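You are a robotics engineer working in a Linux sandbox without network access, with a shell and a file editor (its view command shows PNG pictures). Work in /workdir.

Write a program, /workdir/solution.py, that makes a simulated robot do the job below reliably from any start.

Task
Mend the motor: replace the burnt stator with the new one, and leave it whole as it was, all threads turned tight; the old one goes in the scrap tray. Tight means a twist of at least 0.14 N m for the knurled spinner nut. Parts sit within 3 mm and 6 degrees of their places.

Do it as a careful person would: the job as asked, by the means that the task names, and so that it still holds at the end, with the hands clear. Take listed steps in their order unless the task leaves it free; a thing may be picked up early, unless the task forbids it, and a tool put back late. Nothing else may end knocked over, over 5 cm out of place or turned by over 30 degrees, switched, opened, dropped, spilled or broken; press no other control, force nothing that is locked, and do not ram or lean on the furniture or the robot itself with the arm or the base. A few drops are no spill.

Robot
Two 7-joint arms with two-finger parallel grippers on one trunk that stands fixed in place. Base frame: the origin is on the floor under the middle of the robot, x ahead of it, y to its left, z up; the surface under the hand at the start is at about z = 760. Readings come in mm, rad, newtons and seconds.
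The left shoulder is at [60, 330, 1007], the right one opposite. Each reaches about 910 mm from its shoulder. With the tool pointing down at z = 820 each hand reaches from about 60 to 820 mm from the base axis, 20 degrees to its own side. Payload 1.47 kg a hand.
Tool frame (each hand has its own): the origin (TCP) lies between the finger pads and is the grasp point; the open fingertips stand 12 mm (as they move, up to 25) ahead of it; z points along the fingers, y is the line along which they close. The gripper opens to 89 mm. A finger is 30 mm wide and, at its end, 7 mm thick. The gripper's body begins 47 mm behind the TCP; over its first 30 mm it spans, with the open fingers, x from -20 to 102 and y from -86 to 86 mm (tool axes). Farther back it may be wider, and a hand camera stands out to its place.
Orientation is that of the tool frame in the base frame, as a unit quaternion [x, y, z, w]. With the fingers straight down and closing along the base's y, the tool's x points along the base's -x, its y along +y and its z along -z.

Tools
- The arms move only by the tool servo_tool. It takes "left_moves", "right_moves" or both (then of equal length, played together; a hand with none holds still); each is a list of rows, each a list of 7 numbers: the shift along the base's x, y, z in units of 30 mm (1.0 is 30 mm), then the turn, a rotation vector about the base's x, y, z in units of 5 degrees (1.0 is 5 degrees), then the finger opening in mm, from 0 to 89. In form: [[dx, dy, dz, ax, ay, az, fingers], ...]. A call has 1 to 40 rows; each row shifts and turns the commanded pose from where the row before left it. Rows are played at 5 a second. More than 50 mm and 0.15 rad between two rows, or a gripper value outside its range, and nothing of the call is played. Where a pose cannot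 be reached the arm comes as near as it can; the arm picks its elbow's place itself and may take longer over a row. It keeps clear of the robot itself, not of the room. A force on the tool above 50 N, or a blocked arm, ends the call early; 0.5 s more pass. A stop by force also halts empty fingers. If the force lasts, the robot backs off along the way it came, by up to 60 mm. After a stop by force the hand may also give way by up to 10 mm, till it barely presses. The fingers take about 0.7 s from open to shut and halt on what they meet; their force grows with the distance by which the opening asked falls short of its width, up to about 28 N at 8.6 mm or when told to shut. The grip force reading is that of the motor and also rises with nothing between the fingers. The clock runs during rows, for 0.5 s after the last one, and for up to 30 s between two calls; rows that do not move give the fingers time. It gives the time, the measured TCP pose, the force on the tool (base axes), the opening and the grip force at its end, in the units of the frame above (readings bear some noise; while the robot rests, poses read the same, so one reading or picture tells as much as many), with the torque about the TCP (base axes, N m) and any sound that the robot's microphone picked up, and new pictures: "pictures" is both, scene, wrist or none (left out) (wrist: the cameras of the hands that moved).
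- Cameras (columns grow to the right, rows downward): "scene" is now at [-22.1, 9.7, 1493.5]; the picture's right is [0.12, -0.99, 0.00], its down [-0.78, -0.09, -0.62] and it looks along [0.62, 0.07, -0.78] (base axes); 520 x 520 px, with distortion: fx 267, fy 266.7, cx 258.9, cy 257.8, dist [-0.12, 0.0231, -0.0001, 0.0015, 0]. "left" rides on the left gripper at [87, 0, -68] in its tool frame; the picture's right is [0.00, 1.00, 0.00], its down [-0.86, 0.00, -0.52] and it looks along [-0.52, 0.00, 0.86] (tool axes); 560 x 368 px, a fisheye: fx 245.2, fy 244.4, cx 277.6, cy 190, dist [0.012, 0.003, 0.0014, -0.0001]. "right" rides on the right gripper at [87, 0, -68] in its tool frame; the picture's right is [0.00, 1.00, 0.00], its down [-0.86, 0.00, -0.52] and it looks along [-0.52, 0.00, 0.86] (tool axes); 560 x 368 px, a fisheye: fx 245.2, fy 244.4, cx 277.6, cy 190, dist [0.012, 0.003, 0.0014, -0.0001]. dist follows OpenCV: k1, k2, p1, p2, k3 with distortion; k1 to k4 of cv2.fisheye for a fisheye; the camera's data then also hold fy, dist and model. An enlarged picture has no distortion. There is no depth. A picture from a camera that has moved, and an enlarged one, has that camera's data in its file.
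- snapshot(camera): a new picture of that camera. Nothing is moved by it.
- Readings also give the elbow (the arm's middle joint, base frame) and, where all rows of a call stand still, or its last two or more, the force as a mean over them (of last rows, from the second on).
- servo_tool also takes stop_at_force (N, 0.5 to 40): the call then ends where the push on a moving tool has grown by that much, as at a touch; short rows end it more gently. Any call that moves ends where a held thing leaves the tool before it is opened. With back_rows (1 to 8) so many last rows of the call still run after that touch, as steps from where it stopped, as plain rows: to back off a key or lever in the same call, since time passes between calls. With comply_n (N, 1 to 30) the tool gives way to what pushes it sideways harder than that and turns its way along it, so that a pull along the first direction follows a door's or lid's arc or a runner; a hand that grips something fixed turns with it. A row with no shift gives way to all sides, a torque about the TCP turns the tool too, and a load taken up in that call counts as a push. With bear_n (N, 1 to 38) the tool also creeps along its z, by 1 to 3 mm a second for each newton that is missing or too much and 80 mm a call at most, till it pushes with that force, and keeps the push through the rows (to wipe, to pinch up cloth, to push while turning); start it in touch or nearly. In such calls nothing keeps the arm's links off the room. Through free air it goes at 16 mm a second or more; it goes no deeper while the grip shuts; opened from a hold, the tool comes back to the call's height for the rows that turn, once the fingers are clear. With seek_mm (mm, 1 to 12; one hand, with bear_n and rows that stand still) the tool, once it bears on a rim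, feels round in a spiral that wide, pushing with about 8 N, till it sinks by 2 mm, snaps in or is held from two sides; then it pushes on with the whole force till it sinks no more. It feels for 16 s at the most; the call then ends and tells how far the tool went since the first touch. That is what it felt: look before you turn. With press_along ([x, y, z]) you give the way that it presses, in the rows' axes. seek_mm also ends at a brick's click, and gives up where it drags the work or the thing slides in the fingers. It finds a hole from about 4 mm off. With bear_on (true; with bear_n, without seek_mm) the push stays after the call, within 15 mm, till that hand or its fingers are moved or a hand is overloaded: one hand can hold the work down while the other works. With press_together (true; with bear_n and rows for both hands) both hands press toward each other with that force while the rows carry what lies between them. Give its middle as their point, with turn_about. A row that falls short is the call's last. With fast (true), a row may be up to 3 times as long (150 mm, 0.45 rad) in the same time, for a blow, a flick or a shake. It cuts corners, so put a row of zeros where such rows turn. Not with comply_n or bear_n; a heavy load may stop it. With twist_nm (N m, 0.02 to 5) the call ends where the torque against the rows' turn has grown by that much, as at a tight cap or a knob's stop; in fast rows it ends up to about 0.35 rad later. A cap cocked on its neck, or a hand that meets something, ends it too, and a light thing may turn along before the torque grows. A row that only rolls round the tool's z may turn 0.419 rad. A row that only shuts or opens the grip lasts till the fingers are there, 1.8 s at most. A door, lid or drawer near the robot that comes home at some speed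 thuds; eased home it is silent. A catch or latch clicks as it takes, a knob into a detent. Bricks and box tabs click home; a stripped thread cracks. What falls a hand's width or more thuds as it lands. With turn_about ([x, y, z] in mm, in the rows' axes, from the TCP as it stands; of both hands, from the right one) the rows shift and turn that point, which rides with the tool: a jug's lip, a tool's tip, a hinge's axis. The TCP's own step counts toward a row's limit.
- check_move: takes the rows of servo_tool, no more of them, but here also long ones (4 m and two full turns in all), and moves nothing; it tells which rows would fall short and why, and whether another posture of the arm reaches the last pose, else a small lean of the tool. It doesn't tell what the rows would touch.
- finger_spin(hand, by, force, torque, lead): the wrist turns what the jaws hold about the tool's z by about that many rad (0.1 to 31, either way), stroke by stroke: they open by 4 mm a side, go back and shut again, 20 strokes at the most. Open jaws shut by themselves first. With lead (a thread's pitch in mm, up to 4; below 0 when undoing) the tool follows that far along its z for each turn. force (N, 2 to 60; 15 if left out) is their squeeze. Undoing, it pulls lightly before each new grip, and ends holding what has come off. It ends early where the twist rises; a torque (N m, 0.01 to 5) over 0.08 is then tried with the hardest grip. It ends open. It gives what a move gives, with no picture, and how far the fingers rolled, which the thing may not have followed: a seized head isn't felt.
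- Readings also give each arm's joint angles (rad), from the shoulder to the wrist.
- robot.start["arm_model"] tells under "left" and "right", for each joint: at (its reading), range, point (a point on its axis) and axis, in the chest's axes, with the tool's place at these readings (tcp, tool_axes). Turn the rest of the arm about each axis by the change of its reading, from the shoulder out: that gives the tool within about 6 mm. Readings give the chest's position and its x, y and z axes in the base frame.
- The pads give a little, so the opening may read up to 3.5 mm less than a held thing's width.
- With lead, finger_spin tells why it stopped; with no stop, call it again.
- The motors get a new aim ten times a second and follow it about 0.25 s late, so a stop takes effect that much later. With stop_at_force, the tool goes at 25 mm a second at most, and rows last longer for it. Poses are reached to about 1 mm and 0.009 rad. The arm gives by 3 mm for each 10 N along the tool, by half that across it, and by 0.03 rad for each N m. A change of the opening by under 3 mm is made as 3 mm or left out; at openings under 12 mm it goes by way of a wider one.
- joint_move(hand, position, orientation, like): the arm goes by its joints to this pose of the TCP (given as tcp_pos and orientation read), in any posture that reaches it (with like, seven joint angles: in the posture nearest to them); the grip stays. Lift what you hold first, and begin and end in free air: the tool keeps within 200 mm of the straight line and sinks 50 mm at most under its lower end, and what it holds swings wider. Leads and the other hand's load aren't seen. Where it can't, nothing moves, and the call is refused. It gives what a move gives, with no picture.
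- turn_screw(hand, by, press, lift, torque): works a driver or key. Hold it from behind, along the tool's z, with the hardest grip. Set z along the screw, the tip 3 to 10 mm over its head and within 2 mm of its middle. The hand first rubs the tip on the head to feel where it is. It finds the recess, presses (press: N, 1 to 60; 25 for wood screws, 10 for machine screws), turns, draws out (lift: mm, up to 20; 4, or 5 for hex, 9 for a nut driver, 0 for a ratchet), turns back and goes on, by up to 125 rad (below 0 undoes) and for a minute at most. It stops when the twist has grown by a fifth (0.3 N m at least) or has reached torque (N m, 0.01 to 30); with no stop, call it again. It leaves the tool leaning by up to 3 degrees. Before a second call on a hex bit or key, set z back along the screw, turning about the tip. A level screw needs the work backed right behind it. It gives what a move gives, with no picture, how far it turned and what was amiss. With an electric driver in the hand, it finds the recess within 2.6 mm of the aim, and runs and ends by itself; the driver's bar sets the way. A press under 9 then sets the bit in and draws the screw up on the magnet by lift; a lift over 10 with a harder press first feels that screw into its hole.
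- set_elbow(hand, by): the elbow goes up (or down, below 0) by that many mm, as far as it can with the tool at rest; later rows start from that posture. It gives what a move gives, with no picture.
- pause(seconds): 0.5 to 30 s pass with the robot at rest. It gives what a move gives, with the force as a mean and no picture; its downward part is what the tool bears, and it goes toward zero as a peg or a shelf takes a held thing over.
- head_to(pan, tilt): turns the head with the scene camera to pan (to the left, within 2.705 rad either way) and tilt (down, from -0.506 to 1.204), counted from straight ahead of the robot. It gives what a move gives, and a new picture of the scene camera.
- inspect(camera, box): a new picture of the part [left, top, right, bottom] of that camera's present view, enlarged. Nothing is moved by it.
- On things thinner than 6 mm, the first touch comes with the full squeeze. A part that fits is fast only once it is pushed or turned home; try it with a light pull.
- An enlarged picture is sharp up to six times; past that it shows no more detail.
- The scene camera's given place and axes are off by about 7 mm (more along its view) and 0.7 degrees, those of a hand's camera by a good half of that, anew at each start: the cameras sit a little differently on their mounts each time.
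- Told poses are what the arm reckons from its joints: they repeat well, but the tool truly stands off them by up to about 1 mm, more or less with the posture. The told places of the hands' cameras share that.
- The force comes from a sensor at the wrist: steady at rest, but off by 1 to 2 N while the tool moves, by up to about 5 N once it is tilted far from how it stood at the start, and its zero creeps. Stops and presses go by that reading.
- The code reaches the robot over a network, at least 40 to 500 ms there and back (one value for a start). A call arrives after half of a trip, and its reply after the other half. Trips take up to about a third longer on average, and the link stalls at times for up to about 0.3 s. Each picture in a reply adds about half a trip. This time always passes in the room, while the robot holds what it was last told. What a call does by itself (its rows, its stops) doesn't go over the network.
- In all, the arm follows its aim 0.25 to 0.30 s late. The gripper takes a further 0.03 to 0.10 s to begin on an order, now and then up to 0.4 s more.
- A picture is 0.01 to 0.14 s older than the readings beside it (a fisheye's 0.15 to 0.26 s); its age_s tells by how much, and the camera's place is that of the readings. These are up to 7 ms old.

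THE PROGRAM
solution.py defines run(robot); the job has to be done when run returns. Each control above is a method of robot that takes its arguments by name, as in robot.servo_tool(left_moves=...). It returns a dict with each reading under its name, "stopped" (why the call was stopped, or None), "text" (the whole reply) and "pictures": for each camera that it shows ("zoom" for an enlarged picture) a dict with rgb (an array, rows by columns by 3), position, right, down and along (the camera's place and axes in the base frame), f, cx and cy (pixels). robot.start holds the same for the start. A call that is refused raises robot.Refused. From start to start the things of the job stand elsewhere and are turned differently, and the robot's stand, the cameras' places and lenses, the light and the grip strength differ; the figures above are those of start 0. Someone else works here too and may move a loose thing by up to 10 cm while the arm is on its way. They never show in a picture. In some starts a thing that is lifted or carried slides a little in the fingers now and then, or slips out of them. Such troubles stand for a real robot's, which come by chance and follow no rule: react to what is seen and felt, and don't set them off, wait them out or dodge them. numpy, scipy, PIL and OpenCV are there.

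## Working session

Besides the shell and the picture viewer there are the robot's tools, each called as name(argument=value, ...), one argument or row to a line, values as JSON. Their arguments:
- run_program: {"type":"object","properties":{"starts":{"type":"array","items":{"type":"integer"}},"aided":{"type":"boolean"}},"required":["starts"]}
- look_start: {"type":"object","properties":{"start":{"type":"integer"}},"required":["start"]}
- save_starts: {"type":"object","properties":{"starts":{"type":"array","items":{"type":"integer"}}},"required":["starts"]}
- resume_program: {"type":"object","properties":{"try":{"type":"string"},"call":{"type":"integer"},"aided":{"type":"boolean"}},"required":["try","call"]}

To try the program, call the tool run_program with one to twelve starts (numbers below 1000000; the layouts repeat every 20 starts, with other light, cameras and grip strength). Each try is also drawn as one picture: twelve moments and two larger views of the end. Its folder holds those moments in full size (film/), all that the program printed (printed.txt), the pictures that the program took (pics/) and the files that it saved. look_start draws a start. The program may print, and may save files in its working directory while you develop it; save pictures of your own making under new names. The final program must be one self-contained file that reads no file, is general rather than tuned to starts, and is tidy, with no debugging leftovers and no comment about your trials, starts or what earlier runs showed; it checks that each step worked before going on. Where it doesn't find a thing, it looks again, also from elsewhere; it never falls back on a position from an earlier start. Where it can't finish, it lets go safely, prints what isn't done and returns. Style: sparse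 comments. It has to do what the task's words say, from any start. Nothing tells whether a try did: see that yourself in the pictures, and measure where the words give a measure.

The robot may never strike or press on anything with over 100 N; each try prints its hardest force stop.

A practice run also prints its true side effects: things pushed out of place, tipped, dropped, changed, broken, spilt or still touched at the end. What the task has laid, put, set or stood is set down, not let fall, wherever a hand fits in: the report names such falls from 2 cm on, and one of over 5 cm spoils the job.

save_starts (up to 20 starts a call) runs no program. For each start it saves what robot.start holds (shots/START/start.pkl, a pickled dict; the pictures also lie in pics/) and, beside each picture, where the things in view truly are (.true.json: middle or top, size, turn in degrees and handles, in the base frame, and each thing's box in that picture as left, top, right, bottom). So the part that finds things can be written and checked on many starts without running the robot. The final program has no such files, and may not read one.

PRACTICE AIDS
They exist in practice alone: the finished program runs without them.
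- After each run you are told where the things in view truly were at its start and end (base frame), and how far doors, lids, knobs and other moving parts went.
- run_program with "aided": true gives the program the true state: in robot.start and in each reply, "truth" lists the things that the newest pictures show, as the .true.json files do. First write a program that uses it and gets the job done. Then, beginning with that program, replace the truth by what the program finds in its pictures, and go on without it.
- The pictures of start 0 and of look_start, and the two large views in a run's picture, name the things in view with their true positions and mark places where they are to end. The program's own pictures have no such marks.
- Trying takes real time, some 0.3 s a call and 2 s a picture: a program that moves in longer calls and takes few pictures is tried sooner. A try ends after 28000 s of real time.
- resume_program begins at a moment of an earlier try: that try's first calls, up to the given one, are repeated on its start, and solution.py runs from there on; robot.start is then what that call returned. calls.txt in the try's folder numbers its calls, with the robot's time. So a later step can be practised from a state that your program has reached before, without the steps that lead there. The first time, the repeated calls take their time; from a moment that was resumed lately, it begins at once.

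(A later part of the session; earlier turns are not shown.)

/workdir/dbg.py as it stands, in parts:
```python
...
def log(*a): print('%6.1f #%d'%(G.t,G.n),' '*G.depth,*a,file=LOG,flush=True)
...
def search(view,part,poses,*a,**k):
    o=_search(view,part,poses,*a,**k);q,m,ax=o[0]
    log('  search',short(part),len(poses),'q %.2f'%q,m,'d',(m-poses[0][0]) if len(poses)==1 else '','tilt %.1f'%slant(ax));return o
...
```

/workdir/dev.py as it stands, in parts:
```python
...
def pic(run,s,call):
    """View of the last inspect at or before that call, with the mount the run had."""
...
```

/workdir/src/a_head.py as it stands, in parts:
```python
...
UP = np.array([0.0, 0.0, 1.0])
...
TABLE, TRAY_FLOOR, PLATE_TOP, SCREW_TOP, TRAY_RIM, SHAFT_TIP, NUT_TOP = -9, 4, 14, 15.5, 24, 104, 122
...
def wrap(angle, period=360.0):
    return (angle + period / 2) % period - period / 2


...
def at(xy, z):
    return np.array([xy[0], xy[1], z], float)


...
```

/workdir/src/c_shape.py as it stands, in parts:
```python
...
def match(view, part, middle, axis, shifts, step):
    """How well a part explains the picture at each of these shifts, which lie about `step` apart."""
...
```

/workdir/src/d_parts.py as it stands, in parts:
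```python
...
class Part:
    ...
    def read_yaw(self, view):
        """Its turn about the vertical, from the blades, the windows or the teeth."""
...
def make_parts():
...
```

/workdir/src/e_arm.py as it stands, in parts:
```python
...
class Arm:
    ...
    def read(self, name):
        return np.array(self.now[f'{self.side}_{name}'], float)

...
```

```bash
cd /workdir && cat src/g_job.py
```

```text
# ---------------------------------------------------------------- the job

class Job(Bench):
    def take(self, part, arm):
        """Gets a part into this arm's hand, by way of the other hand if need be."""
        while arm.held is not part:
            hand = self.left if self.left.held is part else self.right if self.right.held is part else None
            if hand is None:
                self.grasp(self.locate(part, arm), part)
            else:
                self.put(hand, self.free_spot(part, self.place(-60, -130), (self.left, self.right)))

    def grasp(self, arm, part):
        rot = upright(part.axis) * pointing_down(WORK_YAW if part.mounted else arm.facing)
        if part.mounted and part is self.propeller:
            rot = pointing_down(WORK_YAW + wrap(part.yaw - WORK_YAW, 180))
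        tcp = part.middle + part.axis * (tip_reach(2 * part.radius) + part.hold - part.height / 2)
        above = tcp + part.axis * (part.height - part.hold + 12)
        arm.go(above, rot)
        if arm.lower(tcp, rot, near=3) < 0.4 * part.height:
            arm.grip(0)
        if abs(arm.width - 2 * part.radius) > 2.5:
            arm.grip(2 * part.radius + 16)
            arm.go(above, rot, step=15)
            part.placed = False
            raise Setback(f'the {part.name} was missed')
        self.hold(arm, part)
        if part.mounted:
            self.draw_off(part)
        else:
            arm.go(arm.p + 20 * UP, step=10)

    def hold(self, arm, part):
        arm.held, arm.twist, part.placed = part, part.yaw - arm.yaw, False
        arm.offset = arm.rot.inv().apply(part.middle - arm.pos) * [1, 0, 1]
        arm.held_axis = arm.rot.inv().apply(part.axis)

    def draw_off(self, part):
        arm, part.mounted = self.left, False
        clear = self.level + SHAFT_TIP + 12 + part.height / 2 + arm.offset[2]
        for _ in range(6):
            if not arm.go(at(arm.p, clear), step=5, stop_at_force=6):
                return
            arm.play(arm.leg(0.15 * arm.force * [1, 1, 0]))
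        raise Trouble(f'the {part.name} is stuck on the shaft')

    def put(self, arm, spot, margin=12):
        """Sets the held part down with its foot at `spot`."""
        part, middle = arm.held, spot + arm.held.height / 2 * UP
        yaws = self.yaw + np.array([90, 270]) - arm.twist if part is self.propeller else None
        yaw = self.best_yaw(arm, part, middle, UP, 2 * part.radius + margin, yaws)
        tcp = middle - pointing_down(yaw).apply(arm.offset)
        self.move(arm, tcp + 34 * UP, yaw)
        if arm.lower(tcp, pointing_down(yaw), beyond=12, near=2) > 9:
            self.blocked.append(circle(30, 25, 12) + spot)
            arm.go(tcp + 40 * UP)
            raise Setback(f'something lies where the {part.name} was to go')
        arm.drop().middle[2] = middle[2]
        arm.play(arm.leg(opening=2 * part.radius + margin) * 2 + arm.leg(36 * UP, opening=2 * part.radius + margin, step=18))

    def set_aside(self, part):
        wishes = {self.nut: (-55, 150), self.washer: (-55, 205), self.propeller: (35, 210), self.bell: (-50, 275)}
        self.take(part, self.left)
        self.put(self.left, self.free_spot(part, self.place(*wishes.get(part, (-50, 275))), (self.left,)))

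    def scrap(self, part):
        if not (self.left.held or self.right.held):
            view = self.find_tray((self.left,))
            if self.new.middle is None:
                self.new.middle = self.spot(self.new, view, self.place(0, -130))
                self.new.placed = self.new.middle is not None
        arm = self.arm_for(self.tray, self.left)
        self.take(part, arm)
        self.find_tray((arm,))
        spot = arm.nearest(self.tray + TRAVEL * UP)
        if apart(spot, self.tray) > 8:
            raise Setback('the scrap tray has been moved')
        self.put(arm, at(spot, self.level + TRAY_FLOOR), margin=8)
        self.find_tray((arm,))
        arm.go(arm.p - 60 * UP)
        if not (self.examine(arm, part) and self.in_tray(part.middle, 15)):
            raise Setback('the burnt stator is not in the tray')

    def present(self, part):
        """Brings a part over the shaft and sees how it sits in the fingers. Returns the orientation that rights it."""
        arm = self.left
        for regrips in range(3):
            self.take(part, arm)
            yaw = WORK_YAW + (wrap(part.home_yaw - arm.twist - WORK_YAW, part.period) if part.period else 0)
            self.move(self.use(arm), self.place(height=TRAVEL), yaw)
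            if self.regard(arm) or regrips == 2:
                break
            self.set_aside(part)
        return upright(pointing_down(yaw).apply(arm.held_axis)).inv() * pointing_down(yaw)

    def regard(self, arm):
        """Measures the held part. False if it has slid so far that it had better be gripped anew."""
        part = arm.held
        middle, axis = arm.pos + arm.rot.apply(arm.offset), arm.rot.apply(arm.held_axis)
        view = arm.look(middle, part.radius + 18)
        shifts = arm.rot.apply([(x, 0, z) for x in np.arange(-12, 12.1, 0.6) for z in (-5, 0, 5)])
        quality, found, leaning = search(view, part, [(middle, axis)], shifts, 1.0, slack=4, lean=5, reaches=WIDE)[0]
        if quality < 0.3:
            return False
        steady = abs(found[2] - middle[2]) < 3 and slant(leaning) < 3.5
        if steady:
            found, leaning = view.along_ray(found, middle[2]), UP
        arm.offset, arm.held_axis = arm.rot.inv().apply(found - arm.pos), arm.rot.inv().apply(leaning)
        return steady and abs(arm.offset[0]) < 2.5

    def thread(self, part, rot, foot, near):
        """Feeds the held part down the shaft till its foot is at that height. Returns what is left of the way."""
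        arm = self.left
        target = self.place(height=foot + part.height / 2) - rot.apply(arm.offset)
        arm.go(target + (SHAFT_TIP + 7 - foot) * UP, rot, step=20)
        last, tries = np.inf, 0
        for _ in range(12):
            arm.lower(target, rot, beyond=1.5, near=99, force=4)
            gap = arm.pos[2] - target[2]
            tries, last = (tries + 1 if last - gap < 1 else 0), gap
            if gap < near or tries == 5:
                break
            arm.go(at(target, arm.p[2]), rot)
            arm.wiggle(0.9 + 0.55 * tries)
            if arm.pos[2] - target[2] < gap - 1:
                target[:2] += 0.12 * arm.force[:2]
        return gap

    def mount(self, part):
        arm = self.left
        self.new.home_yaw = self.burnt.home_yaw
        gap = self.thread(part, self.present(part), part.seat, 0.9)
        if part.seat + gap > SHAFT_TIP - 6:
            arm.go(arm.p + 15 * UP, step=8)
            self.set_aside(part)
            raise Setback(f'the {part.name} did not go onto the shaft')
        arm.drop().placed = False
        opening = 2 * part.radius + 14
        arm.play(arm.leg(opening=opening) * 2 + arm.leg(UP * (self.level + TRAVEL - arm.p[2]), opening=opening, step=20))
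        lift = self.on_shaft(part)
        if lift is None or lift > 1.3:
            raise Setback(f'the {part.name} is not on its seat')
        if part.period and abs(wrap(part.yaw - part.home_yaw, part.period)) > 4:
            raise Setback(f'the {part.name} is turned')

    def regrip_nut(self, wrist, foot):
        """Opens, winds the wrist to that angle and grips the nut again. Returns the resting force and torque."""
        arm, opening = self.left, 36
        tcp = self.place(height=foot + self.nut.hold + tip_reach(24))
        if arm.opening < opening:
            arm.grip(opening)
        rows = arm.leg(at(tcp, arm.p[2]) - arm.p, arm.spin_to(pointing_down(arm.yaw)))
        arm.play(rows + [[0, 0, 0, 0, 0, row[5], opening] for row in arm.roll(wrist - arm.wrist)])
        arm.go(tcp, step=5, stop_at_force=6)
        resting = arm.force[2], arm.torque
        arm.grip(0)
        if abs(arm.width - 23.5) > 2.5:
            arm.grip(opening)
            raise Setback('the spinner nut was missed')
        return resting

    def stroke(self, wrist, rise, **options):
        """Turns the gripped nut till the wrist is at that angle. The hand is drawn round the shaft, which shows its place."""
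        arm, rows = self.left, self.left.leg(rise * UP)
        places = [arm.pos]
        for _ in range(2):
            if arm.play(rows + arm.roll(120 * np.sign(wrist)), **options):
                return False
            rows, places = [], places + [arm.pos]
        self.centre = np.mean(places, 0)[:2]
        return not arm.play(arm.roll(wrist - arm.wrist), **options)

    def lifts_free(self, resting):
        """Whether the gripped nut follows a light pull."""
        arm, start = self.left, self.left.pos[2]
        for _ in range(12):
            if arm.force[2] < resting - 3 or arm.pos[2] > start + 5:
                break
            arm.play(arm.leg(1.2 * UP))
        return arm.force[2] >= resting - 3

    def unscrew(self, nut):
        arm, foot = self.left, nut.seat
        self.move(arm, self.place(height=TRAVEL), WORK_YAW, 36)
        for count in range(16):
            resting, _ = self.regrip_nut(-WIND, foot)
            self.stroke(WIND, 2 if count else -1)
            foot = min(foot + 0.88, SHAFT_TIP - 4)
            if count and self.lifts_free(resting):
                nut.middle, nut.mounted = arm.pos - (tip_reach(24) + nut.hold - nut.height / 2) * UP, False
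                self.hold(arm, nut)
                return arm.go(arm.p + 8 * UP, step=4)
        raise Trouble('the spinner nut does not come off')

    def start_thread(self, nut):
        """Sets the nut on the shaft and gives it a first turn, which a light pull must show to have caught."""
        arm = self.left
        rot = self.present(nut)
        arm.play(arm.roll(WIND - arm.wrist))
        rot = turn(arm.yaw - heading(rot.apply([-1, 0, 0]))) * rot
        resting = arm.force[2]
        for _ in range(2):
            if self.thread(nut, rot, SHAFT_TIP - 4, 1.8) > 3:
                break
            arm.play(arm.leg(-1.6 * UP))
            arm.play(arm.orbit(-WIND - arm.wrist, -0.5), twist_nm=0.12)
            if not self.lifts_free(resting):
                arm.drop().placed, nut.mounted = False, True
                return
            arm.go(arm.p + 6 * UP, step=3)
            arm.play(arm.roll(WIND - arm.wrist))
        arm.go(arm.p + 12 * UP, step=4, stop_at_force=6)
        self.set_aside(nut)
        raise Setback('the spinner nut did not catch its thread')

    def tighten(self, resting):
        """Turns on in small steps. Returns the highest torque felt."""
        arm, most = self.left, 0.0
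        for step in range(12):
            if most > 0.25 or arm.wrist < -168 or (step > 3 and most < 0.07):
                break
            arm.play(arm.roll(-3))
            most = max(most, arm.torque - resting)
        return most

    def screw_on(self, nut):
        arm = self.left
        if not nut.mounted:
            self.start_thread(nut)
        foot, most = SHAFT_TIP - 5, 0.0
        for _ in range(14):
            _, resting = self.regrip_nut(WIND, foot)
            foot = max(foot - 0.85, nut.seat)
            if not self.stroke(-WIND, -1.4, twist_nm=0.12):
                most = self.tighten(resting)
                if most > 0.19:
                    break
        arm.play(arm.leg(opening=36) * 2 + arm.leg(UP * (self.level + TRAVEL - arm.p[2]), opening=36, step=20))
        if most <= 0.19:
            raise Trouble('the spinner nut did not come tight')
        if abs(self.feel_nut() - self.level - NUT_TOP) > 1.5:
            raise Trouble('the spinner nut is tight but not home')

    def steps(self):
        off, on = (self.nut, self.washer, self.propeller, self.bell), (self.new, self.bell, self.propeller, self.washer)
        return ([('find the stand', self.find_stand), ('undo the nut', lambda: self.unscrew(self.nut))]
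                + [(f'take off the {p.name}', lambda p=p: self.set_aside(p)) for p in off]
                + [('scrap the burnt stator', lambda: self.scrap(self.burnt))]
                + [(f'fit the {p.name}', lambda p=p: self.mount(p)) for p in on]
                + [('screw the nut tight', lambda: self.screw_on(self.nut))])

    def persist(self, step):
        for _ in range(10):
            try:
                return step()
            except Setback as setback:
                print('Again:', setback)
        raise Trouble('too many setbacks')

    def stand_back(self):
        for arm in (self.left, self.right):
            try:
                if arm.held:
                    self.put(arm, self.free_spot(arm.held, arm.p, (arm,)))
            except (Setback, Trouble, self.robot.Refused):
                print(f'The {arm.side} hand could not set its part down')
            try:
                if not arm.held and arm.opening < 30:
                    arm.grip(40)
                self.park(arm)
            except (Setback, self.robot.Refused):
                print(f'The {arm.side} hand could not stand back')


def run(robot):
    job = Job(robot)
    steps = job.steps()
    try:
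        while steps:
            job.persist(steps[0][1])
            steps.pop(0)
    except (Trouble, robot.Refused) as trouble:
        print(f'Stopped: {trouble}. Not done: {", ".join(name for name, _ in steps)}')
    job.stand_back()
    if not steps:
        print('The motor is mended')
```

```bash
cd /workdir && cat dbg.py dev.py lg.sh sub.py mont.py; ls runs | tail -20
```

```text
import functools, sys, traceback
np.set_printoptions(suppress=True, precision=1, linewidth=200)
class G: t=0; n=0; truth={}; job=None; depth=0; fresh=[]
NAMES={'spinner nut':'knurled spinner nut','drive washer':'red drive washer','propeller':'long carbon propeller','bell':'motor bell','burnt stator':'burnt stator','new stator':'new stator'}
LOG=open('log.txt','w');CL=open('cl.txt','w')
def log(*a): print('%6.1f #%d'%(G.t,G.n),' '*G.depth,*a,file=LOG,flush=True)
class Spy:
    def __init__(s,r): s.r=r; s.start=r.start; s.Refused=r.Refused
    def __getattr__(s,n):
        f=getattr(s.r,n)
        def g(**k):
            o=f(**k);G.n+=1;G.t=o.get('t',G.t)
            sd='right' if 'right_moves' in k or k.get('hand')=='right' else 'left'
            if n not in('inspect','snapshot'): print('%.1f #%d'%(G.t,G.n),sd[0],n[:5],len(k.get(sd+'_moves',[])),np.array(o[sd+'_tcp_pos']),'F',np.array(o[sd+'_ft_force']),'M',o[sd+'_moment'],'w',o[sd+'_width'],'j7 %.0f'%np.degrees(o[sd+'_joint angles'][6]),'el %.0f'%o[sd+'_elbow'][1],(o['stopped'] or '')[:60],o.get('fingers rolled',''),file=CL,flush=True)
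            if o.get('pictures') and o.get('truth'): G.truth={t['name']:t for t in o['truth'] if 'centre' in t}
            if o.get('stopped') and 'asked' not in o['stopped']: log('!! STOP',o['stopped'][:170])
            if o.get('sound') or 'hear' in o.get('text','') or 'sound' in o.get('text',''): log('!! SOUND',[l for l in o['text'].split('\n') if 'sound' in l or 'hear' in l])
            return o
        return g
def short(v):
    if isinstance(v,Part): return v.name.split()[-1] if 'stator' not in v.name else v.name.split()[0]
    if isinstance(v,Arm): return v.side[0].upper()
    if isinstance(v,(float,np.floating)): return '%.2f'%v
    if isinstance(v,np.ndarray): return str(np.round(v,1))
    if isinstance(v,(tuple,list)) and len(v)<4: return '('+','.join(short(x) for x in v)+')'
    if isinstance(v,(int,bool,str,np.bool_)) or v is None: return str(v)[:20]
    return '_'
def tr(part):
    t=G.truth.get(NAMES.get(part.name)); return t and (t['centre'],t['yaw'],t.get('tilt'))
def watch(cls,name,after=None,enter=False):
    f=getattr(cls,name)
    @functools.wraps(f)
    def g(s,*a,**k):
        if enter: log('>',name,*[short(x) for x in a])
        G.depth+=1
        try: o=f(s,*a,**k)
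        finally: G.depth-=1
        if after: log(name,*[short(x) for x in a if isinstance(x,(Part,Arm))],'->',short(o),*after(s,*a))
        return o
    setattr(cls,name,g)
_search=search
def search(view,part,poses,*a,**k):
    o=_search(view,part,poses,*a,**k);q,m,ax=o[0]
    log('  search',short(part),len(poses),'q %.2f'%q,m,'d',(m-poses[0][0]) if len(poses)==1 else '','tilt %.1f'%slant(ax));return o
for n in ('set_aside','scrap','mount','unscrew','screw_on','start_thread','put'): watch(Job,n,enter=True)
watch(Bench,'adjust',lambda s,a,sh:(len(sh),[len(x[1]) for x in sh],a.mount[:3],np.degrees(a.mount[3:])*10,np.round(s.centre,2),'%.2f'%s.yaw))
watch(Bench,'feel_nut',lambda s:())
watch(Bench,'find_tray',lambda s,a:(s.tray,s.tray_yaw,G.truth.get('scrap tray',{}).get('centre')))
watch(Bench,'examine',lambda s,a,p:(p.middle,'yaw %.1f'%p.yaw,'tilt %.1f'%slant(p.axis),'T',tr(p)))
watch(Bench,'on_shaft',lambda s,p:(np.round(s.centre,2),'yaw %.1f'%p.yaw,'T',tr(p)))
watch(Bench,'spot',lambda s,p,*a:('T',tr(p)))
watch(Job,'grasp',lambda s,a,p:('w',a.width,'yaw %.0f'%a.yaw,'off',a.offset))
watch(Job,'regard',lambda s,a:(a.offset,'tilt %.1f'%slant(-a.held_axis),'w',a.width,'pos',a.pos,'T',tr(a.held)))
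watch(Job,'regrip_nut',lambda s,*a:(s.left.pos,s.left.force,s.left.width))
watch(Job,'thread',lambda s,*a:(s.left.pos,s.left.force))
watch(Job,'stroke',lambda s,*a:(np.round(s.centre,1),s.left.force))
watch(Job,'tighten',lambda s,*a:())
watch(Arm,'lower',lambda s,*a:(s.pos,s.force))
watch(Arm,'wiggle',lambda s,r:(r,s.pos,s.force))
_print=print
def persist(self,step):
    for _ in range(10):
        try: return step()
        except Setback as e: log('!! AGAIN',e);_print('%.0f'%G.t,'Again:',e)
    raise Trouble('too many setbacks')
Job.persist=persist
_run=run
def run(robot):
    try: _run(Spy(robot))
    except Exception: log(traceback.format_exc());raise
import json,glob,pickle,os,sys
for f in sorted(glob.glob('/workdir/src/*.py')): exec(compile(open(f).read(),f,'exec'))
np.set_printoptions(suppress=True,precision=2,linewidth=200)
def load(path):
    p=json.load(open(path.replace('.png','.json')));p['rgb']=cv2.imread(path)[...,::-1].copy();return p
def truth(s):
    T={}
    for c in ['scene','left','right']:
        for t in json.load(open(f'/workdir/shots/{s}/pics/000_{c}.true.json'))['things']:
            if 'centre' in t: T[t['name']]=t
    return T
def montage(ims,cols,cell,out='/workdir/tmp/m.png',names=None):
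    o=[]
    for i,im in enumerate(ims):
        s=cell/max(im.shape[:2]);im=cv2.resize(im,None,fx=s,fy=s,interpolation=cv2.INTER_AREA if s<1 else cv2.INTER_CUBIC)
        c=np.zeros((cell,cell,3),np.uint8);c[:im.shape[0],:im.shape[1]]=im[:cell,:cell]
        if names: cv2.putText(c,str(names[i]),(3,14),0,0.45,(255,255,0),1)
        o.append(c)
    while len(o)%cols: o.append(np.zeros_like(o[0]))
    cv2.imwrite(out,np.vstack([np.hstack(o[i:i+cols]) for i in range(0,len(o),cols)])[...,::-1])
def overlay(v,shape,m,a,zoom=None,col=(0,255,0)):
    im=v.rgb.copy();P,T=shape.edges(v.eye,m,a);uv=v.project(P)
    c=v.project(m);h=int(v.scale(m)*(shape.radius+8))
    M=np.array([[1,0,-(c[0]-h)],[0,1,-(c[1]-h)]],float)*(190/h)
    im=cv2.warpAffine(im,M,(380,380),flags=cv2.INTER_CUBIC)
    if zoom: im=(255*(im/255.)**zoom).astype(np.uint8)
    for u in uv@M[:,:2].T+M[:,2]: cv2.circle(im,(int(u[0]*16),int(u[1]*16)),12,col,-1,cv2.LINE_AA,4)
    return im
import re
def pic(run,s,call):
    """View of the last inspect at or before that call, with the mount the run had."""
    d=f'/workdir/runs/{run}_start{s}';n=[int(l.split()[0]) for l in open(d+'/calls.txt') if 'inspect' in l]
    f=sorted(glob.glob(d+'/pics/*_zoom.png'))[sum(k<=call for k in n)-1];M={}
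    for l in open(d+'/log.txt'):
        m=re.search(r'adjust ([LR]) -> True .*?\] \[(.*?)\] \[(.*?)\]',l)
        if m: M[m[1]]=np.r_[np.array(m[2].split(),float),np.radians(np.array(m[3].split(),float)/10)]
    return lambda side='L': View(load(f),M.get(side))
#!/bin/bash
# lg.sh run start t0 t1 [exclude]
awk -v a=$3 -v b=$4 '$1>=a && $1<=b' runs/$1_start$2/log.txt | grep -vE "${5:-search|regrip_nut}" | sed 's/  */ /g; s/\.0\([],]\)/\1/g; s/ -> None//; s/0000*[0-9] / /' | cut -c1-150
def sub(f,a,b):
    f='/workdir/src/'+f if not f.startswith('/') else f
    s=open(f).read();assert s.count(a)==1,(f,a,s.count(a));open(f,'w').write(s.replace(a,b))
import sys,cv2,numpy as np
# mont.py out cols cell files...
out,cols,cell=sys.argv[1],int(sys.argv[2]),int(sys.argv[3]);ims=[]
for f in sys.argv[4:]:
    im=cv2.imread(f);s=cell/max(im.shape[:2]);im=cv2.resize(im,None,fx=s,fy=s,interpolation=cv2.INTER_AREA if s<1 else cv2.INTER_CUBIC)
    c=np.zeros((cell,cell,3),np.uint8);c[:im.shape[0],:im.shape[1]]=im[:cell,:cell]
    cv2.putText(c,f.split('/')[-1][:-4],(3,14),0,0.5,(0,255,255),1);ims.append(c)
while len(ims)%cols: ims.append(np.zeros_like(ims[0]))
cv2.imwrite(out,np.vstack([np.hstack(ims[i:i+cols]) for i in range(0,len(ims),cols)]))
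016_start6
017_start17
018_start10
018_start13
018_start15
018_start17
018_start19
018_start2
019_start101
019_start103
019_start104
019_start105
019_start107
019_start108
019_start109
019_start111
019_start112
019_start114
019_start116
019_start118
```

```bash
cd /workdir && for s in 103 104 112 116; do echo == $s; grep -nE "on_shaft|AGAIN|search (bell|new|shaft)" runs/019_start$s/log.txt | sed 's/  */ /g' | cut -c1-170 | head -40; done
```

```text
== 103
25: 126.8 #79 search shaft 1 q 0.76 [456.7 196.2 861.2] d [-0.7 -0.5 0. ] tilt 0.0
27: 126.8 #79 on_shaft washer -> -0.34 [456.7 196.2] yaw 0.0 T ([457.0, 196.0, 859.0], -90.0, 0)
33: 146.6 #91 search shaft 1 q 0.69 [456.6 196.4 861.2] d [-0. 0.2 -0. ] tilt 0.0
35: 146.6 #91 on_shaft propeller -> -0.34 [456.6 196.4] yaw 89.9 T ([457.0, 196.0, 849.0], -90.0, 0)
41: 167.0 #103 search shaft 1 q 0.80 [456.5 196.2 861.2] d [-0.1 -0.2 -0. ] tilt 0.0
42: 167.0 #103 search bell 1 q 0.73 [456.5 196.2 831.4] d [ 0. -0. -0.2] tilt 0.0
43: 167.0 #103 on_shaft bell -> -0.24 [456.5 196.2] yaw 29.9 T ([457.0, 196.0, 831.0], -90.0, 0)
50: 190.1 #115 search new 40 q 0.49 [438.3 40.1 775.1] d tilt 0.0
52: 195.0 #118 search shaft 1 q 0.78 [456.8 196.2 861.2] d [0.3 0. 0. ] tilt 0.0
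54: 195.0 #118 on_shaft burnt -> -0.46 [456.8 196.2] yaw -0.6 T ([457.0, 196.0, 828.0], -90.0, 0)
64: 232.8 #140 search new 1 q 0.04 [451.6 22. 775.5] d [ 13.3 -18.1 0.4] tilt 1.1
65: 232.8 #140 search new 32 q 0.06 [455.9 22.1 779.7] d tilt 20.9
67: 236.1 #143 search new 42 q 0.58 [502.1 52.8 775.3] d tilt 0.0
69: 242.4 #146 search new 1 q 0.79 [503. 53.6 775.2] d [ 0.9 0.8 -0.1] tilt 0.4
73: 254.9 #154 search new 1 q 0.75 [455.7 194.5 907.5] d [-0.4 -1.6 -0.1] tilt 0.6
79: 269.1 #163 search shaft 1 q 0.77 [456.8 196.1 861.2] d [-0. -0.2 -0. ] tilt 0.0
80: 269.1 #163 search new 1 q 0.61 [456.9 196.1 827.1] d [ 0.1 0. -1.1] tilt 0.0
81: 269.1 #163 on_shaft new -> -1.11 [456.8 196.1] yaw -0.4 T ([457.0, 196.0, 828.0], 30.0, 0)
83: 273.3 #166 search bell 1 q 0.80 [407.1 471.8 781.8] d [-0.7 -0.2 0.1] tilt 0.1
87: 285.0 #174 search bell 1 q 0.80 [455.5 196. 907.4] d [-0.7 -0.2 -0.3] tilt 0.2
93: 299.5 #183 search shaft 1 q 0.79 [456.7 196.3 861.2] d [-0.1 0.3 -0. ] tilt 0.0
94: 299.5 #183 search bell 1 q 0.28 [456.7 196.4 832.3] d [0. 0. 0.6] tilt 0.0
95: 299.5 #183 on_shaft bell -> None [456.7 196.3] yaw 29.9 T ([458.0, 196.0, 831.0], -90.0, 0)
96: 299.5 #183 !! AGAIN the bell is not on its seat
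98: 301.9 #186 search shaft 1 q 0.79 [456.7 196.3 861.2] d [ 0. -0. 0.] tilt 0.0
99: 301.9 #186 search bell 1 q 0.28 [456.7 196.3 832.1] d [0. 0. 0.4] tilt 0.0
100: 301.9 #186 on_shaft bell -> None [456.7 196.3] yaw 29.9 T ([458.0, 196.0, 831.0], -90.0, 0)
101: 304.8 #189 search bell 49 q 0.38 [457.8 179.5 798.1] d tilt 0.0
103: 307.9 #192 search bell 1 q 0.25 [465.8 180.9 796.7] d [ 8. 1.4 -1.3] tilt 1.2
104: 307.9 #192 search bell 32 q 0.33 [464.5 181.8 800.3] d tilt 7.7
106: 312.9 #195 search bell 48 q 0.46 [457.3 213.7 798.6] d tilt 0.0
108: 317.7 #198 search bell 1 q 0.21 [457.3 195.3 798.5] d [ 0. -18.4 -0.1] tilt 2.3
109: 317.7 #198 search bell 32 q 0.23 [449.3 196. 793.2] d tilt 23.8
111: 320.8 #201 search bell 48 q 0.50 [458.6 196.8 799. ] d tilt 0.0
113: 326.0 #204 search bell 1 q 0.38 [471.4 207. 797. ] d [-4.3 10. 1. ] tilt 4.1
114: 326.0 #204 search bell 32 q 0.47 [468.5 205.6 802.5] d tilt 1.3
116: 331.1 #207 search bell 1 q 0.27 [454.2 195.6 803.1] d [-14.4 -10. 0.6] tilt 2.5
117: 331.1 #207 search bell 32 q 0.22 [449.6 186.7 805.5] d tilt 24.3
119: 335.6 #211 search bell 48 q 0.42 [456.9 159.6 796.3] d tilt 0.0
121: 341.0 #214 search bell 1 q 0.09 [451.9 175.4 795.6] d [-4.9 15.8 -0.7] tilt 1.3
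== 104
25: 130.2 #80 search shaft 1 q 0.73 [505.8 196.1 860.9] d [-1.1 -0.1 -0. ] tilt 0.0
27: 130.2 #80 on_shaft washer -> -0.39 [505.8 196.1] yaw 0.0 T ([507.0, 196.0, 859.0], -90.0, 0)
33: 149.4 #92 search shaft 1 q 0.66 [505.8 196. 860.9] d [ 0. -0.1 -0. ] tilt 0.0
35: 149.4 #92 on_shaft propeller -> -0.40 [505.8 196.1] yaw 90.3 T ([507.0, 196.0, 849.0], -90.0, 0)
41: 168.9 #104 search shaft 1 q 0.80 [506.1 196. 860.9] d [ 0.3 -0. 0. ] tilt 0.0
42: 168.9 #104 search bell 1 q 0.59 [506. 196. 831.3] d [-0.1 -0. -0. ] tilt 0.0
43: 168.9 #104 on_shaft bell -> -0.04 [506.1 196. ] yaw -29.5 T ([506.0, 196.0, 831.0], -90.0, 0)
50: 191.9 #116 search new 42 q 0.58 [551.3 79.3 775.4] d tilt 0.0
52: 196.1 #119 search shaft 1 q 0.73 [505.9 195.8 860.9] d [-0.1 -0.2 -0. ] tilt 0.0
54: 196.1 #119 on_shaft burnt -> -0.53 [505.9 195.8] yaw 0.5 T ([506.0, 196.0, 828.0], -90.0, 0)
64: 235.5 #141 search new 1 q 0.80 [552.2 79.4 775.4] d [0.9 0.1 0.1] tilt 0.7
66: 241.0 #145 search new 1 q 0.74 [552.5 78.8 775.4] d [ 1.2 -0.3 -1.4] tilt 0.4
70: 253.6 #153 search new 1 q 0.76 [504.5 193.9 907.4] d [-0.8 -1.7 -0.8] tilt 0.4
74: 264.2 #159 search shaft 1 q 0.75 [505.9 196. 860.9] d [-0. 0.2 -0. ] tilt 0.0
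75: 264.2 #159 search new 1 q 0.30 [506. 196. 827.6] d [ 0.1 0. -0.2] tilt 0.0
76: 264.2 #159 on_shaft new -> None [505.9 196. ] yaw -89.5 T ([507.0, 196.0, 828.0], 60.0, 0)
77: 264.2 #159 !! AGAIN the new stator is not on its seat
79: 266.6 #162 search shaft 1 q 0.77 [505.9 196.1 860.9] d [-0. 0.1 0. ] tilt 0.0
80: 266.6 #162 search new 1 q 0.32 [506. 196.1 827.8] d [ 0.1 0. -0.1] tilt 0.0
81: 266.6 #162 on_shaft new -> None [505.9 196.1] yaw -89.5 T ([507.0, 196.0, 828.0], 60.0, 0)
82: 269.7 #165 search new 49 q 0.28 [510.5 177.5 791.5] d tilt 0.0
84: 274.5 #168 search new 1 q 0.18 [498.6 196.2 790.5] d [-11.8 18.7 -0.9] tilt 1.5
85: 274.5 #168 search new 32 q 0.31 [505.4 194.4 798.8] d tilt 18.9
87: 277.8 #171 search new 49 q 0.27 [510.2 216.1 791.9] d tilt 0.0
89: 282.6 #174 search new 1 q 0.15 [500.9 199.5 792.1] d [ -9.4 -16.7 0.2] tilt 1.3
90: 282.6 #174 search new 32 q 0.31 [503.4 197.5 794.5] d tilt 21.5
92: 286.0 #177 search new 49 q 0.28 [509.3 198.2 791.2] d tilt 0.0
94: 289.3 #180 search new 1 q 0.27 [509.7 192.4 790.3] d [ 0.4 -5.8 -0.9] tilt 3.1
95: 289.3 #180 search new 32 q 0.31 [512.8 180.9 795.6] d tilt 22.5
97: 292.5 #183 search new 49 q 0.29 [507.9 156.8 791.5] d tilt 0.0
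99: 298.4 #186 search new 1 q 0.06 [506.7 166.3 791.5] d [-1.2 9.6 -0. ] tilt 0.6
100: 298.4 #186 search new 32 q 0.06 [492.4 169. 786.6] d tilt 24.5
102: 304.1 #189 search new 42 q 0.26 [526.3 -66.3 779.5] d tilt 0.0
104: 310.2 #192 search new 42 q 0.07 [451.5 340.4 776.5] d tilt 0.0
106: 316.5 #195 search new 49 q 0.23 [507.8 232.2 791.7] d tilt 0.0
108: 322.4 #198 search new 1 q 0.05 [511.1 214.3 791.7] d [ 3.4 -17.9 0. ] tilt 1.3
109: 322.4 #198 search new 32 q 0.06 [500.7 215.3 786.4] d tilt 24.2
111: 327.2 #201 search new 49 q 0.26 [507.2 201.5 791.3] d tilt 0.0
113: 332.9 #204 search new 1 q 0.26 [504.5 192.7 790.2] d [-2.7 -8.7 -1.2] tilt 2.9
114: 332.9 #204 search new 32 q 0.35 [507.1 199.7 799.4] d tilt 20.1
== 112
24: 139.8 #77 !! AGAIN the spinner nut slipped out of the fingers
35: 164.4 #95 search shaft 1 q 0.70 [556.2 245.3 861.4] d [-0.8 -0.9 0. ] tilt 0.0
37: 164.4 #95 on_shaft washer -> 0.34 [556.2 245.3] yaw 0.0 T ([557.0, 245.0, 859.0], -90.0, 0)
43: 184.8 #107 search shaft 1 q 0.67 [556.2 245.3 861.4] d [-0. 0. -0.] tilt 0.0
45: 184.8 #107 on_shaft propeller -> 0.12 [556.2 245.3] yaw 90.6 T ([557.0, 245.0, 849.0], -90.0, 0)
51: 205.7 #119 search shaft 1 q 0.75 [556.2 245.4 861.4] d [-0. 0. -0.] tilt 0.0
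52: 205.7 #119 search bell 1 q 0.48 [556.2 245.4 832.7] d [0.1 0. 0.8] tilt 0.0
53: 205.7 #119 on_shaft bell -> 0.78 [556.2 245.4] yaw -29.9 T ([557.0, 245.0, 831.0], -90.0, 0)
60: 230.8 #131 search new 42 q 0.53 [611.4 122.6 775.6] d tilt 0.0
62: 235.5 #134 search shaft 1 q 0.73 [556.1 245.4 861.4] d [-0. -0. 0.] tilt 0.0
64: 235.5 #134 on_shaft burnt -> 0.34 [556.1 245.3] yaw 0.4 T ([557.0, 245.0, 828.0], -90.0, 0)
74: 278.3 #156 search new 1 q 0.74 [613.1 123.2 775.7] d [1.7 0.6 0.1] tilt 0.4
76: 283.4 #160 search new 1 q 0.68 [612.5 122.6 776.3] d [ 0.5 -0.1 -1.1] tilt 0.3
80: 297.7 #168 search new 1 q 0.63 [555.1 243.7 907.2] d [-0.8 -2.2 0.1] tilt 0.4
84: 308.2 #174 search shaft 1 q 0.72 [556.1 245.3 861.4] d [-0. -0.1 -0. ] tilt 0.0
85: 308.2 #174 search new 1 q 0.56 [556.2 245.3 827.8] d [ 0.1 -0. -0.6] tilt 0.0
86: 308.2 #174 on_shaft new -> -0.57 [556.1 245.3] yaw -0.9 T ([557.0, 246.0, 828.0], -151.0, 0)
88: 313.7 #177 search bell 1 q 0.76 [503.6 519.4 782.1] d [-0.3 -0.2 0.2] tilt 0.5
92: 325.9 #185 search bell 1 q 0.77 [555.1 245. 907.2] d [-1.1 0.4 -0.1] tilt 0.6
100: 346.2 #197 search shaft 1 q 0.76 [556.2 245.2 861.4] d [ 0.1 -0.1 0. ] tilt 0.0
101: 346.2 #197 search bell 1 q 0.27 [556.2 245.2 832.1] d [0. 0. 0.2] tilt 0.0
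102: 346.2 #197 on_shaft bell -> None [556.2 245.2] yaw 30.1 T ([557.0, 246.0, 831.0], -90.0, 0)
103: 346.2 #197 !! AGAIN the bell is not on its seat
105: 349.2 #200 search shaft 1 q 0.76 [556.1 245.1 861.4] d [-0. -0. -0.] tilt 0.0
106: 349.2 #200 search bell 1 q 0.28 [556.2 245.1 832. ] d [ 0. -0. 0.1] tilt 0.0
107: 349.2 #200 on_shaft bell -> None [556.1 245.2] yaw 30.1 T ([557.0, 246.0, 831.0], -90.0, 0)
108: 352.7 #203 search bell 49 q 0.47 [556.9 226.7 796.8] d tilt 0.0
110: 356.4 #206 search bell 1 q 0.35 [551.4 231.6 797.5] d [-5.4 4.9 0.6] tilt 4.2
111: 356.4 #206 search bell 32 q 0.34 [552.1 231.6 798.7] d tilt 6.6
113: 361.6 #209 search bell 49 q 0.52 [557.7 264.2 796.5] d tilt 0.0
115: 367.0 #212 search bell 1 q 0.15 [545.6 256.6 795.9] d [-12.1 -7.7 -0.6] tilt 1.8
116: 367.0 #212 search bell 32 q 0.19 [550.7 246.3 799.5] d tilt 22.4
118: 370.4 #215 search bell 49 q 0.46 [557.7 207.1 795.4] d tilt 0.0
120: 375.6 #218 search bell 1 q 0.11 [554.5 225.6 795.5] d [-3.2 18.5 0.1] tilt 1.3
121: 375.6 #218 search bell 32 q 0.12 [548.1 223.6 800.4] d tilt 12.2
123: 380.6 #221 search bell 49 q 0.54 [556.5 244.1 796.5] d tilt 0.0
125: 385.1 #224 search bell 1 q 0.15 [558. 237.3 795.4] d [-15.6 -7.3 -0.7] tilt 1.8
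126: 385.1 #224 search bell 32 q 0.24 [560.1 237.4 801.2] d tilt 21.6
128: 390.8 #227 search bell 42 q 0.12 [395.6 414.4 772.9] d tilt 0.0
130: 396.2 #230 search bell 42 q 0.23 [716.5 1.4 773.1] d tilt 0.0
== 116
25: 153.2 #82 search shaft 1 q 0.53 [505.8 144.7 861.6] d [-0.8 -0.6 -0. ] tilt 0.0
27: 153.2 #82 on_shaft washer -> 0.11 [505.8 144.7] yaw 0.0 T ([507.0, 146.0, 859.0], -90.0, 0)
33: 175.5 #94 search shaft 1 q 0.50 [505.7 145.1 861.6] d [-0.1 0.4 -0. ] tilt 0.0
35: 175.5 #94 on_shaft propeller -> 0.36 [505.7 145.1] yaw 90.1 T ([507.0, 146.0, 849.0], -90.0, 0)
41: 198.5 #106 search shaft 1 q 0.71 [505.8 144.9 861.6] d [ 0.1 -0.1 0. ] tilt 0.0
42: 198.5 #106 search bell 1 q 0.31 [505.7 144.9 832.6] d [-0. -0. 0.5] tilt 0.0
43: 198.5 #106 on_shaft bell -> None [505.8 144.9] yaw 0.0 T ([506.0, 146.0, 831.0], -90.0, 0)
44: 202.1 #109 search bell 49 q 0.37 [505.5 127.4 797.2] d tilt 0.0
46: 206.3 #112 search bell 1 q 0.32 [499.2 132.5 797. ] d [-6.2 5.2 -0.2] tilt 4.1
47: 206.3 #112 search bell 32 q 0.36 [501.7 132.4 800.6] d tilt 7.2
49: 212.0 #115 search bell 49 q 0.45 [504.9 161.8 796.9] d tilt 0.0
51: 218.0 #118 search bell 1 q 0.13 [494.5 150.9 796. ] d [-10.5 -10.9 -0.9] tilt 1.0
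52: 218.0 #118 search bell 32 q 0.23 [499.5 144.1 802. ] d tilt 23.0
54: 222.1 #121 search bell 49 q 0.54 [505.7 145.3 797.6] d tilt 0.0
56: 226.4 #124 search bell 49 q 0.37 [504.8 108.8 796.6] d tilt 0.0
58: 233.2 #127 search bell 1 q 0.11 [496.6 124.5 797.5] d [-8.3 15.7 0.9] tilt 2.0
59: 233.2 #127 search bell 32 q 0.15 [510.7 121.4 801.6] d tilt 22.0
61: 239.7 #130 search bell 42 q 0.25 [673.9 -83.3 773.4] d tilt 0.0
65: 267.9 #140 !! AGAIN the right hand did not get to its place
67: 273.1 #144 search bell 21 q 0.14 [ 636.3 -154.3 772.9] d tilt 0.0
69: 278.2 #147 search bell 21 q 0.13 [627.8 -49.7 772.8] d tilt 0.0
71: 288.8 #151 search bell 40 q 0.12 [657.7 -85.7 773.6] d tilt 0.0
73: 294.0 #154 search bell 49 q 0.55 [505.6 145.3 797.3] d tilt 0.0
75: 298.4 #157 search bell 49 q 0.39 [504.7 109.1 796.7] d tilt 0.0
77: 304.9 #160 search bell 1 q 0.09 [505.6 124.5 796.7] d [ 0.9 15.4 -0. ] tilt 1.8
78: 304.9 #160 search bell 32 q 0.15 [500.8 126.4 792.9] d tilt 20.8
80: 311.8 #163 search bell 42 q 0.09 [662. 305. 773.3] d tilt 0.0
82: 320.4 #166 search bell 42 q 0.20 [ 660.7 -105.2 773.3] d tilt 0.0
84: 325.4 #169 search bell 49 q 0.45 [505.5 181.5 796. ] d tilt 0.0
86: 331.3 #172 search bell 1 q 0.08 [494.8 165.6 795.9] d [-10.7 -15.9 -0.1] tilt 0.4
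87: 331.3 #172 search bell 32 q 0.13 [498.9 166.3 800.5] d tilt 24.0
89: 336.9 #175 search bell 49 q 0.48 [505. 143.9 797.8] d tilt 0.0
91: 341.4 #178 search bell 42 q 0.09 [338.9 412.5 772.9] d tilt 0.0
```

```bash
cd /workdir && ./lg.sh 019 101 0 999 'search|regrip_nut|stroke|adjust' | grep -nE "bell|propeller|AGAIN|!!|wiggle" | head -50
```

```text
12: 140.1 #87 > set_aside propeller
13: 144.8 #91 on_shaft propeller -> -0.53 [508.1 145.8] yaw 90.5 T ([508, 146, 849], -90, 0)
15: 152.2 #95 grasp L propeller w 21.8 yaw -90 off [ 0.4 0. 19.7]
18: 160.2 #99 > set_aside bell
19: 164.4 #103 on_shaft bell -> -0.23 [508. 146.] yaw 29.3 T ([508, 146, 831], -90, 0)
21: 173.4 #107 grasp L bell w 48.1 yaw -90 off [-0.4 0. 18.8]
43: 243.2 #154 > mount bell
44: 247.4 #157 examine L bell -> True [456.3 421.3 781.9] yaw -29.6 tilt 0.0 T ([455, 421, 781], -90, 0)
46: 253.6 #161 grasp L bell w 48.1 yaw -90 off [ 0.4 -0. 19.7]
49: 267.3 #169 wiggle 0.9 [507.7 146.4 869.5] [-1. -2.1 4.2]
51: 271.9 #172 wiggle 1.45 [508. 146.4 869.5] [-0.9 -2. 4.2]
53: 276.4 #175 wiggle 2.0 [507.6 146.4 866.9] [ 0.7 -2.8 -1.1]
55: 278.8 #176 thread bell -> -0.10 [507.6 146.2 851.5] [ 0.2 -1.2 0.4]
56: 283.3 #180 on_shaft bell -> -0.67 [508.3 146.1] yaw 25.7 T ([507, 147, 831], -96, 0)
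57: 283.3 #180 > mount propeller
58: 287.1 #183 examine L propeller -> True [542.9 355.9 774.9] yaw 89.7 tilt 0.0 T ([542, 356, 774], -91, 0)
60: 292.5 #187 grasp L propeller w 21.5 yaw -90 off [-0.9 0. 20.3]
61: 293.2 #188 !! STOP stopped in row 1 (left hand): the held thing left the tool; the commanded pose is now the measured one
62: 294.3 #189 !! AGAIN the propeller slipped out of the fingers
63: 294.3 #189 > mount propeller
64: 296.6 #192 spot propeller -> [541.1 356.7 774.8] T ([541, 356, 774], -93, 0)
65: 300.1 #195 examine L propeller -> True [541.5 356. 774.9] yaw 87.6 tilt 0.0 T ([541, 356, 774], -93, 0)
67: 305.8 #199 grasp L propeller w 21.8 yaw -92 off [-0.1 -0. 20.8]
70: 317.1 #207 wiggle 0.9 [507.7 146.8 881.2] [ 0.7 -2.7 -0.1]
72: 319.1 #208 thread propeller -> -0.20 [507.6 146.8 870.2] [ 0.1 -0.7 0.7]
73: 322.8 #212 on_shaft propeller -> -0.86 [508.2 146.4] yaw 90.2 T ([508, 147, 849], -90, 0)
87: 364.8 #241 wiggle 0.9 [508. 147. 882.3] [-0.7 -1.9 3.7]
89: 369.3 #244 wiggle 1.45 [508.2 146.6 882.3] [-1.6 -1. 8.8]
91: 373.8 #247 wiggle 2.0 [508.3 146.6 879.6] [-0.8 -2. 4.3]
```

```bash
cd /workdir && cat > tmp/os1.py <<'EOF'
exec(open('/workdir/dev.py').read())
import time
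P={p.name.split()[-1] if 'stator' not in p.name else p.name.split()[0]:p for p in make_parts()}
D=[]
for d in sorted(glob.glob('runs/01[89]_start*')):
    run,s=re.match(r'runs/(\d+)_start(\d+)',d).groups();level=None
    for l in open(d+'/log.txt'):
        m=re.search(r'feel_nut -> ([\d.]+)',l)
        if m and level is None: level=float(m[1])-122
        m=re.search(r'#(\d+) +on_shaft (\w+) -> (\S+) \[(.*?)\] yaw (\S+) T (.*)',l)
        if m: D.append(dict(run=run,s=int(s),call=int(m[1]),part=m[2],res=m[3],c=np.array(m[4].split(),float),level=level,T=eval(m[6]),yaw=float(m[5])))
pickle.dump(D,open('tmp/os.pkl','wb'));print(len(D))
for e in D:
    v=pic(e['run'],e['s'],e['call'])('L');part=P[e['part']];seated=part.seat+part.height/2
    c=at(e['c'],e['level']+seated)
    heights=np.arange(0,SHAFT_TIP-part.seat+1,0.8)[:,None]*UP
    q,m,_=search(v,part,[(c,UP)],heights,1.0,slack=(0.8,0.8,2))[0]
    part.middle=m;part.read_yaw(v)
    dy=wrap(part.yaw-e['T'][1],part.period) if part.period and e['T'] else 0
    dy0=wrap(e['yaw']-e['T'][1],part.period) if part.period and e['T'] else 0
    print(e['run'],e['s'],e['call'],e['part'],e['res'],'q %.2f'%q,m-c,'dyaw %.1f (%.1f)'%(dy,dy0))
EOF
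python tmp/os1.py | sort -k4,4 -s | awk '{print}' | cut -c1-90 | awk 'NR%1==0' > tmp/os1.out; grep -E "bell|new" tmp/os1.out
```

```text
018 10 139 bell 0.34 q 0.68 [-0.26 -0.12  0.24] dyaw 0.2 (0.1)
018 10 209 bell 0.60 q 0.70 [ 0.27 -0.27  0.17] dyaw 0.9 (0.8)
018 13 103 bell -0.03 q 0.69 [-0.5   0.09  0.26] dyaw -0.2 (-0.4)
018 13 210 bell -0.24 q 0.68 [-0.22  0.02 -0.2 ] dyaw -0.7 (-0.9)
018 15 102 bell -0.46 q 0.73 [-0.19  0.5   0.25] dyaw -0.1 (-0.1)
018 15 185 bell 0.91 q 0.70 [ 0.04 -0.32  0.4 ] dyaw -0.1 (-0.1)
018 17 107 bell 0.02 q 0.74 [-0.46  0.01  0.15] dyaw -0.0 (-0.2)
018 17 210 bell -0.63 q 0.76 [-0.14  0.41  0.2 ] dyaw 0.1 (0.0)
018 19 103 bell -0.34 q 0.73 [-0.04  0.25  0.06] dyaw -0.3 (-0.4)
018 19 203 bell -0.83 q 0.75 [0.06 0.69 0.27] dyaw -0.2 (-0.4)
018 2 106 bell -0.66 q 0.78 [0.31 0.45 0.28] dyaw -0.2 (-0.1)
018 2 201 bell -0.70 q 0.77 [ 0.21  0.02 -0.54] dyaw -0.7 (-0.8)
019 101 103 bell -0.23 q 0.73 [ 0.43  0.1  -0.11] dyaw -0.7 (-0.7)
019 101 180 bell -0.67 q 0.73 [-0.01  0.32 -0.23] dyaw 1.6 (1.7)
019 103 103 bell -0.24 q 0.74 [ 0.06  0.01 -0.38] dyaw -0.2 (-0.1)
019 103 183 bell None q 0.71 [ 0.48 -0.01 -0.22] dyaw -0.1 (-0.1)
019 103 186 bell None q 0.73 [ 0.51  0.04 -0.08] dyaw -0.2 (-0.1)
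019 103 285 bell None q 0.72 [0.46 0.   0.02] dyaw -0.6 (-1.1)
019 103 288 bell None q 0.73 [ 0.46 -0.    0.02] dyaw -0.6 (-1.1)
019 104 104 bell -0.04 q 0.72 [-0.36  0.02 -0.05] dyaw 0.7 (0.5)
019 105 107 bell -0.61 q 0.67 [ 0.01  0.23 -0.13] dyaw -0.5 (-0.6)
019 105 175 bell -0.64 q 0.67 [-0.21  0.32  0.01] dyaw -1.1 (-1.6)
019 107 105 bell -0.14 q 0.73 [0.39 0.12 0.2 ] dyaw -0.9 (-0.8)
019 107 176 bell 0.15 q 0.74 [-0.29  0.17  0.47] dyaw -0.0 (-0.1)
019 108 102 bell -0.44 q 0.72 [0.09 0.24 0.02] dyaw -1.0 (-1.0)
019 108 193 bell 0.35 q 0.72 [-0.32 -0.23  0.05] dyaw -0.6 (-0.8)
019 109 106 bell -0.07 q 0.69 [-0.35  0.11  0.17] dyaw -0.3 (-0.5)
019 109 201 bell 0.20 q 0.71 [-0.34 -0.07  0.2 ] dyaw -0.5 (-0.9)
019 111 103 bell -0.24 q 0.66 [-0.34  0.41  0.37] dyaw 0.6 (0.4)
019 111 174 bell 0.37 q 0.68 [0.38 0.13 0.56] dyaw 0.4 (0.6)
019 112 119 bell 0.78 q 0.62 [ 0.27 -0.27  0.42] dyaw -0.0 (0.1)
019 112 197 bell None q 0.62 [0.49 0.08 0.54] dyaw -0.6 (0.1)
019 112 200 bell None q 0.64 [0.56 0.11 0.57] dyaw -0.6 (0.1)
019 114 104 bell -0.45 q 0.68 [-0.19  0.48  0.24] dyaw 0.6 (0.6)
019 114 220 bell -0.71 q 0.69 [0.29 0.49 0.27] dyaw 0.7 (0.9)
019 116 106 bell None q 0.70 [-0.48 -0.14  0.23] dyaw 0.2 (-30.0)
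019 118 104 bell 0.03 q 0.72 [-0.02  0.16  0.25] dyaw -0.6 (-0.6)
019 118 191 bell -0.76 q 0.72 [0.29 0.55 0.19] dyaw -1.0 (-0.9)
018 10 189 new -0.01 q 0.59 [ 0.2  -0.55 -0.73] dyaw 0.3 (0.2)
018 13 190 new -0.34 q 0.56 [ 0.03 -0.25 -0.73] dyaw -0.8 (-1.0)
018 15 162 new -0.52 q 0.58 [ 0.14 -0.31 -1.03] dyaw -0.6 (-0.7)
018 17 173 new -0.96 q 0.67 [ 0.02 -0.13 -1.1 ] dyaw 0.5 (0.6)
018 17 176 new -0.96 q 0.67 [-0.   -0.14 -1.08] dyaw 0.5 (0.5)
018 17 190 new 0.01 q 0.64 [ 0.27 -0.48 -0.95] dyaw -0.1 (-0.3)
018 19 174 new -1.03 q 0.65 [ 0.05 -0.14 -1.19] dyaw 0.4 (0.1)
018 2 181 new -0.31 q 0.63 [ 0.36 -0.7  -1.56] dyaw 0.3 (-0.2)
019 101 154 new 0.23 q 0.65 [ 0.05 -0.65 -0.91] dyaw 0.1 (0.0)
019 103 163 new -1.11 q 0.67 [ 0.23 -0.05 -1.3 ] dyaw -0.3 (-0.4)
019 104 159 new None q 0.60 [ 0.55 -0.39 -1.1 ] dyaw 0.1 (0.5)
019 104 162 new None q 0.61 [ 0.53 -0.57 -1.24] dyaw 0.2 (0.5)
019 105 158 new -0.21 q 0.56 [-0.06 -0.57 -1.12] dyaw -0.3 (-0.3)
019 107 156 new -0.97 q 0.68 [ 0.04 -0.06 -0.91] dyaw -0.6 (-0.8)
019 108 173 new -0.21 q 0.65 [-0.36 -0.46 -1.04] dyaw -0.0 (0.4)
019 109 181 new -0.20 q 0.60 [-0.36 -0.42 -0.94] dyaw -0.1 (0.1)
019 111 154 new 0.07 q 0.59 [ 0.24 -0.51 -0.71] dyaw -0.3 (-0.4)
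019 112 174 new -0.57 q 0.61 [ 0.21 -0.34 -1.08] dyaw 0.3 (0.1)
019 114 194 new -0.94 q 0.61 [ 0.32  0.03 -0.9 ] dyaw -0.3 (-0.3)
019 118 155 new -0.34 q 0.57 [-0.03 -0.25 -0.73] dyaw -1.8 (-1.7)
019 118 158 new -0.48 q 0.58 [-0.05 -0.22 -0.83] dyaw -1.9 (-1.8)
019 118 171 new 0.01 q 0.57 [-0.26 -0.33 -0.66] dyaw -0.7 (-0.5)
```

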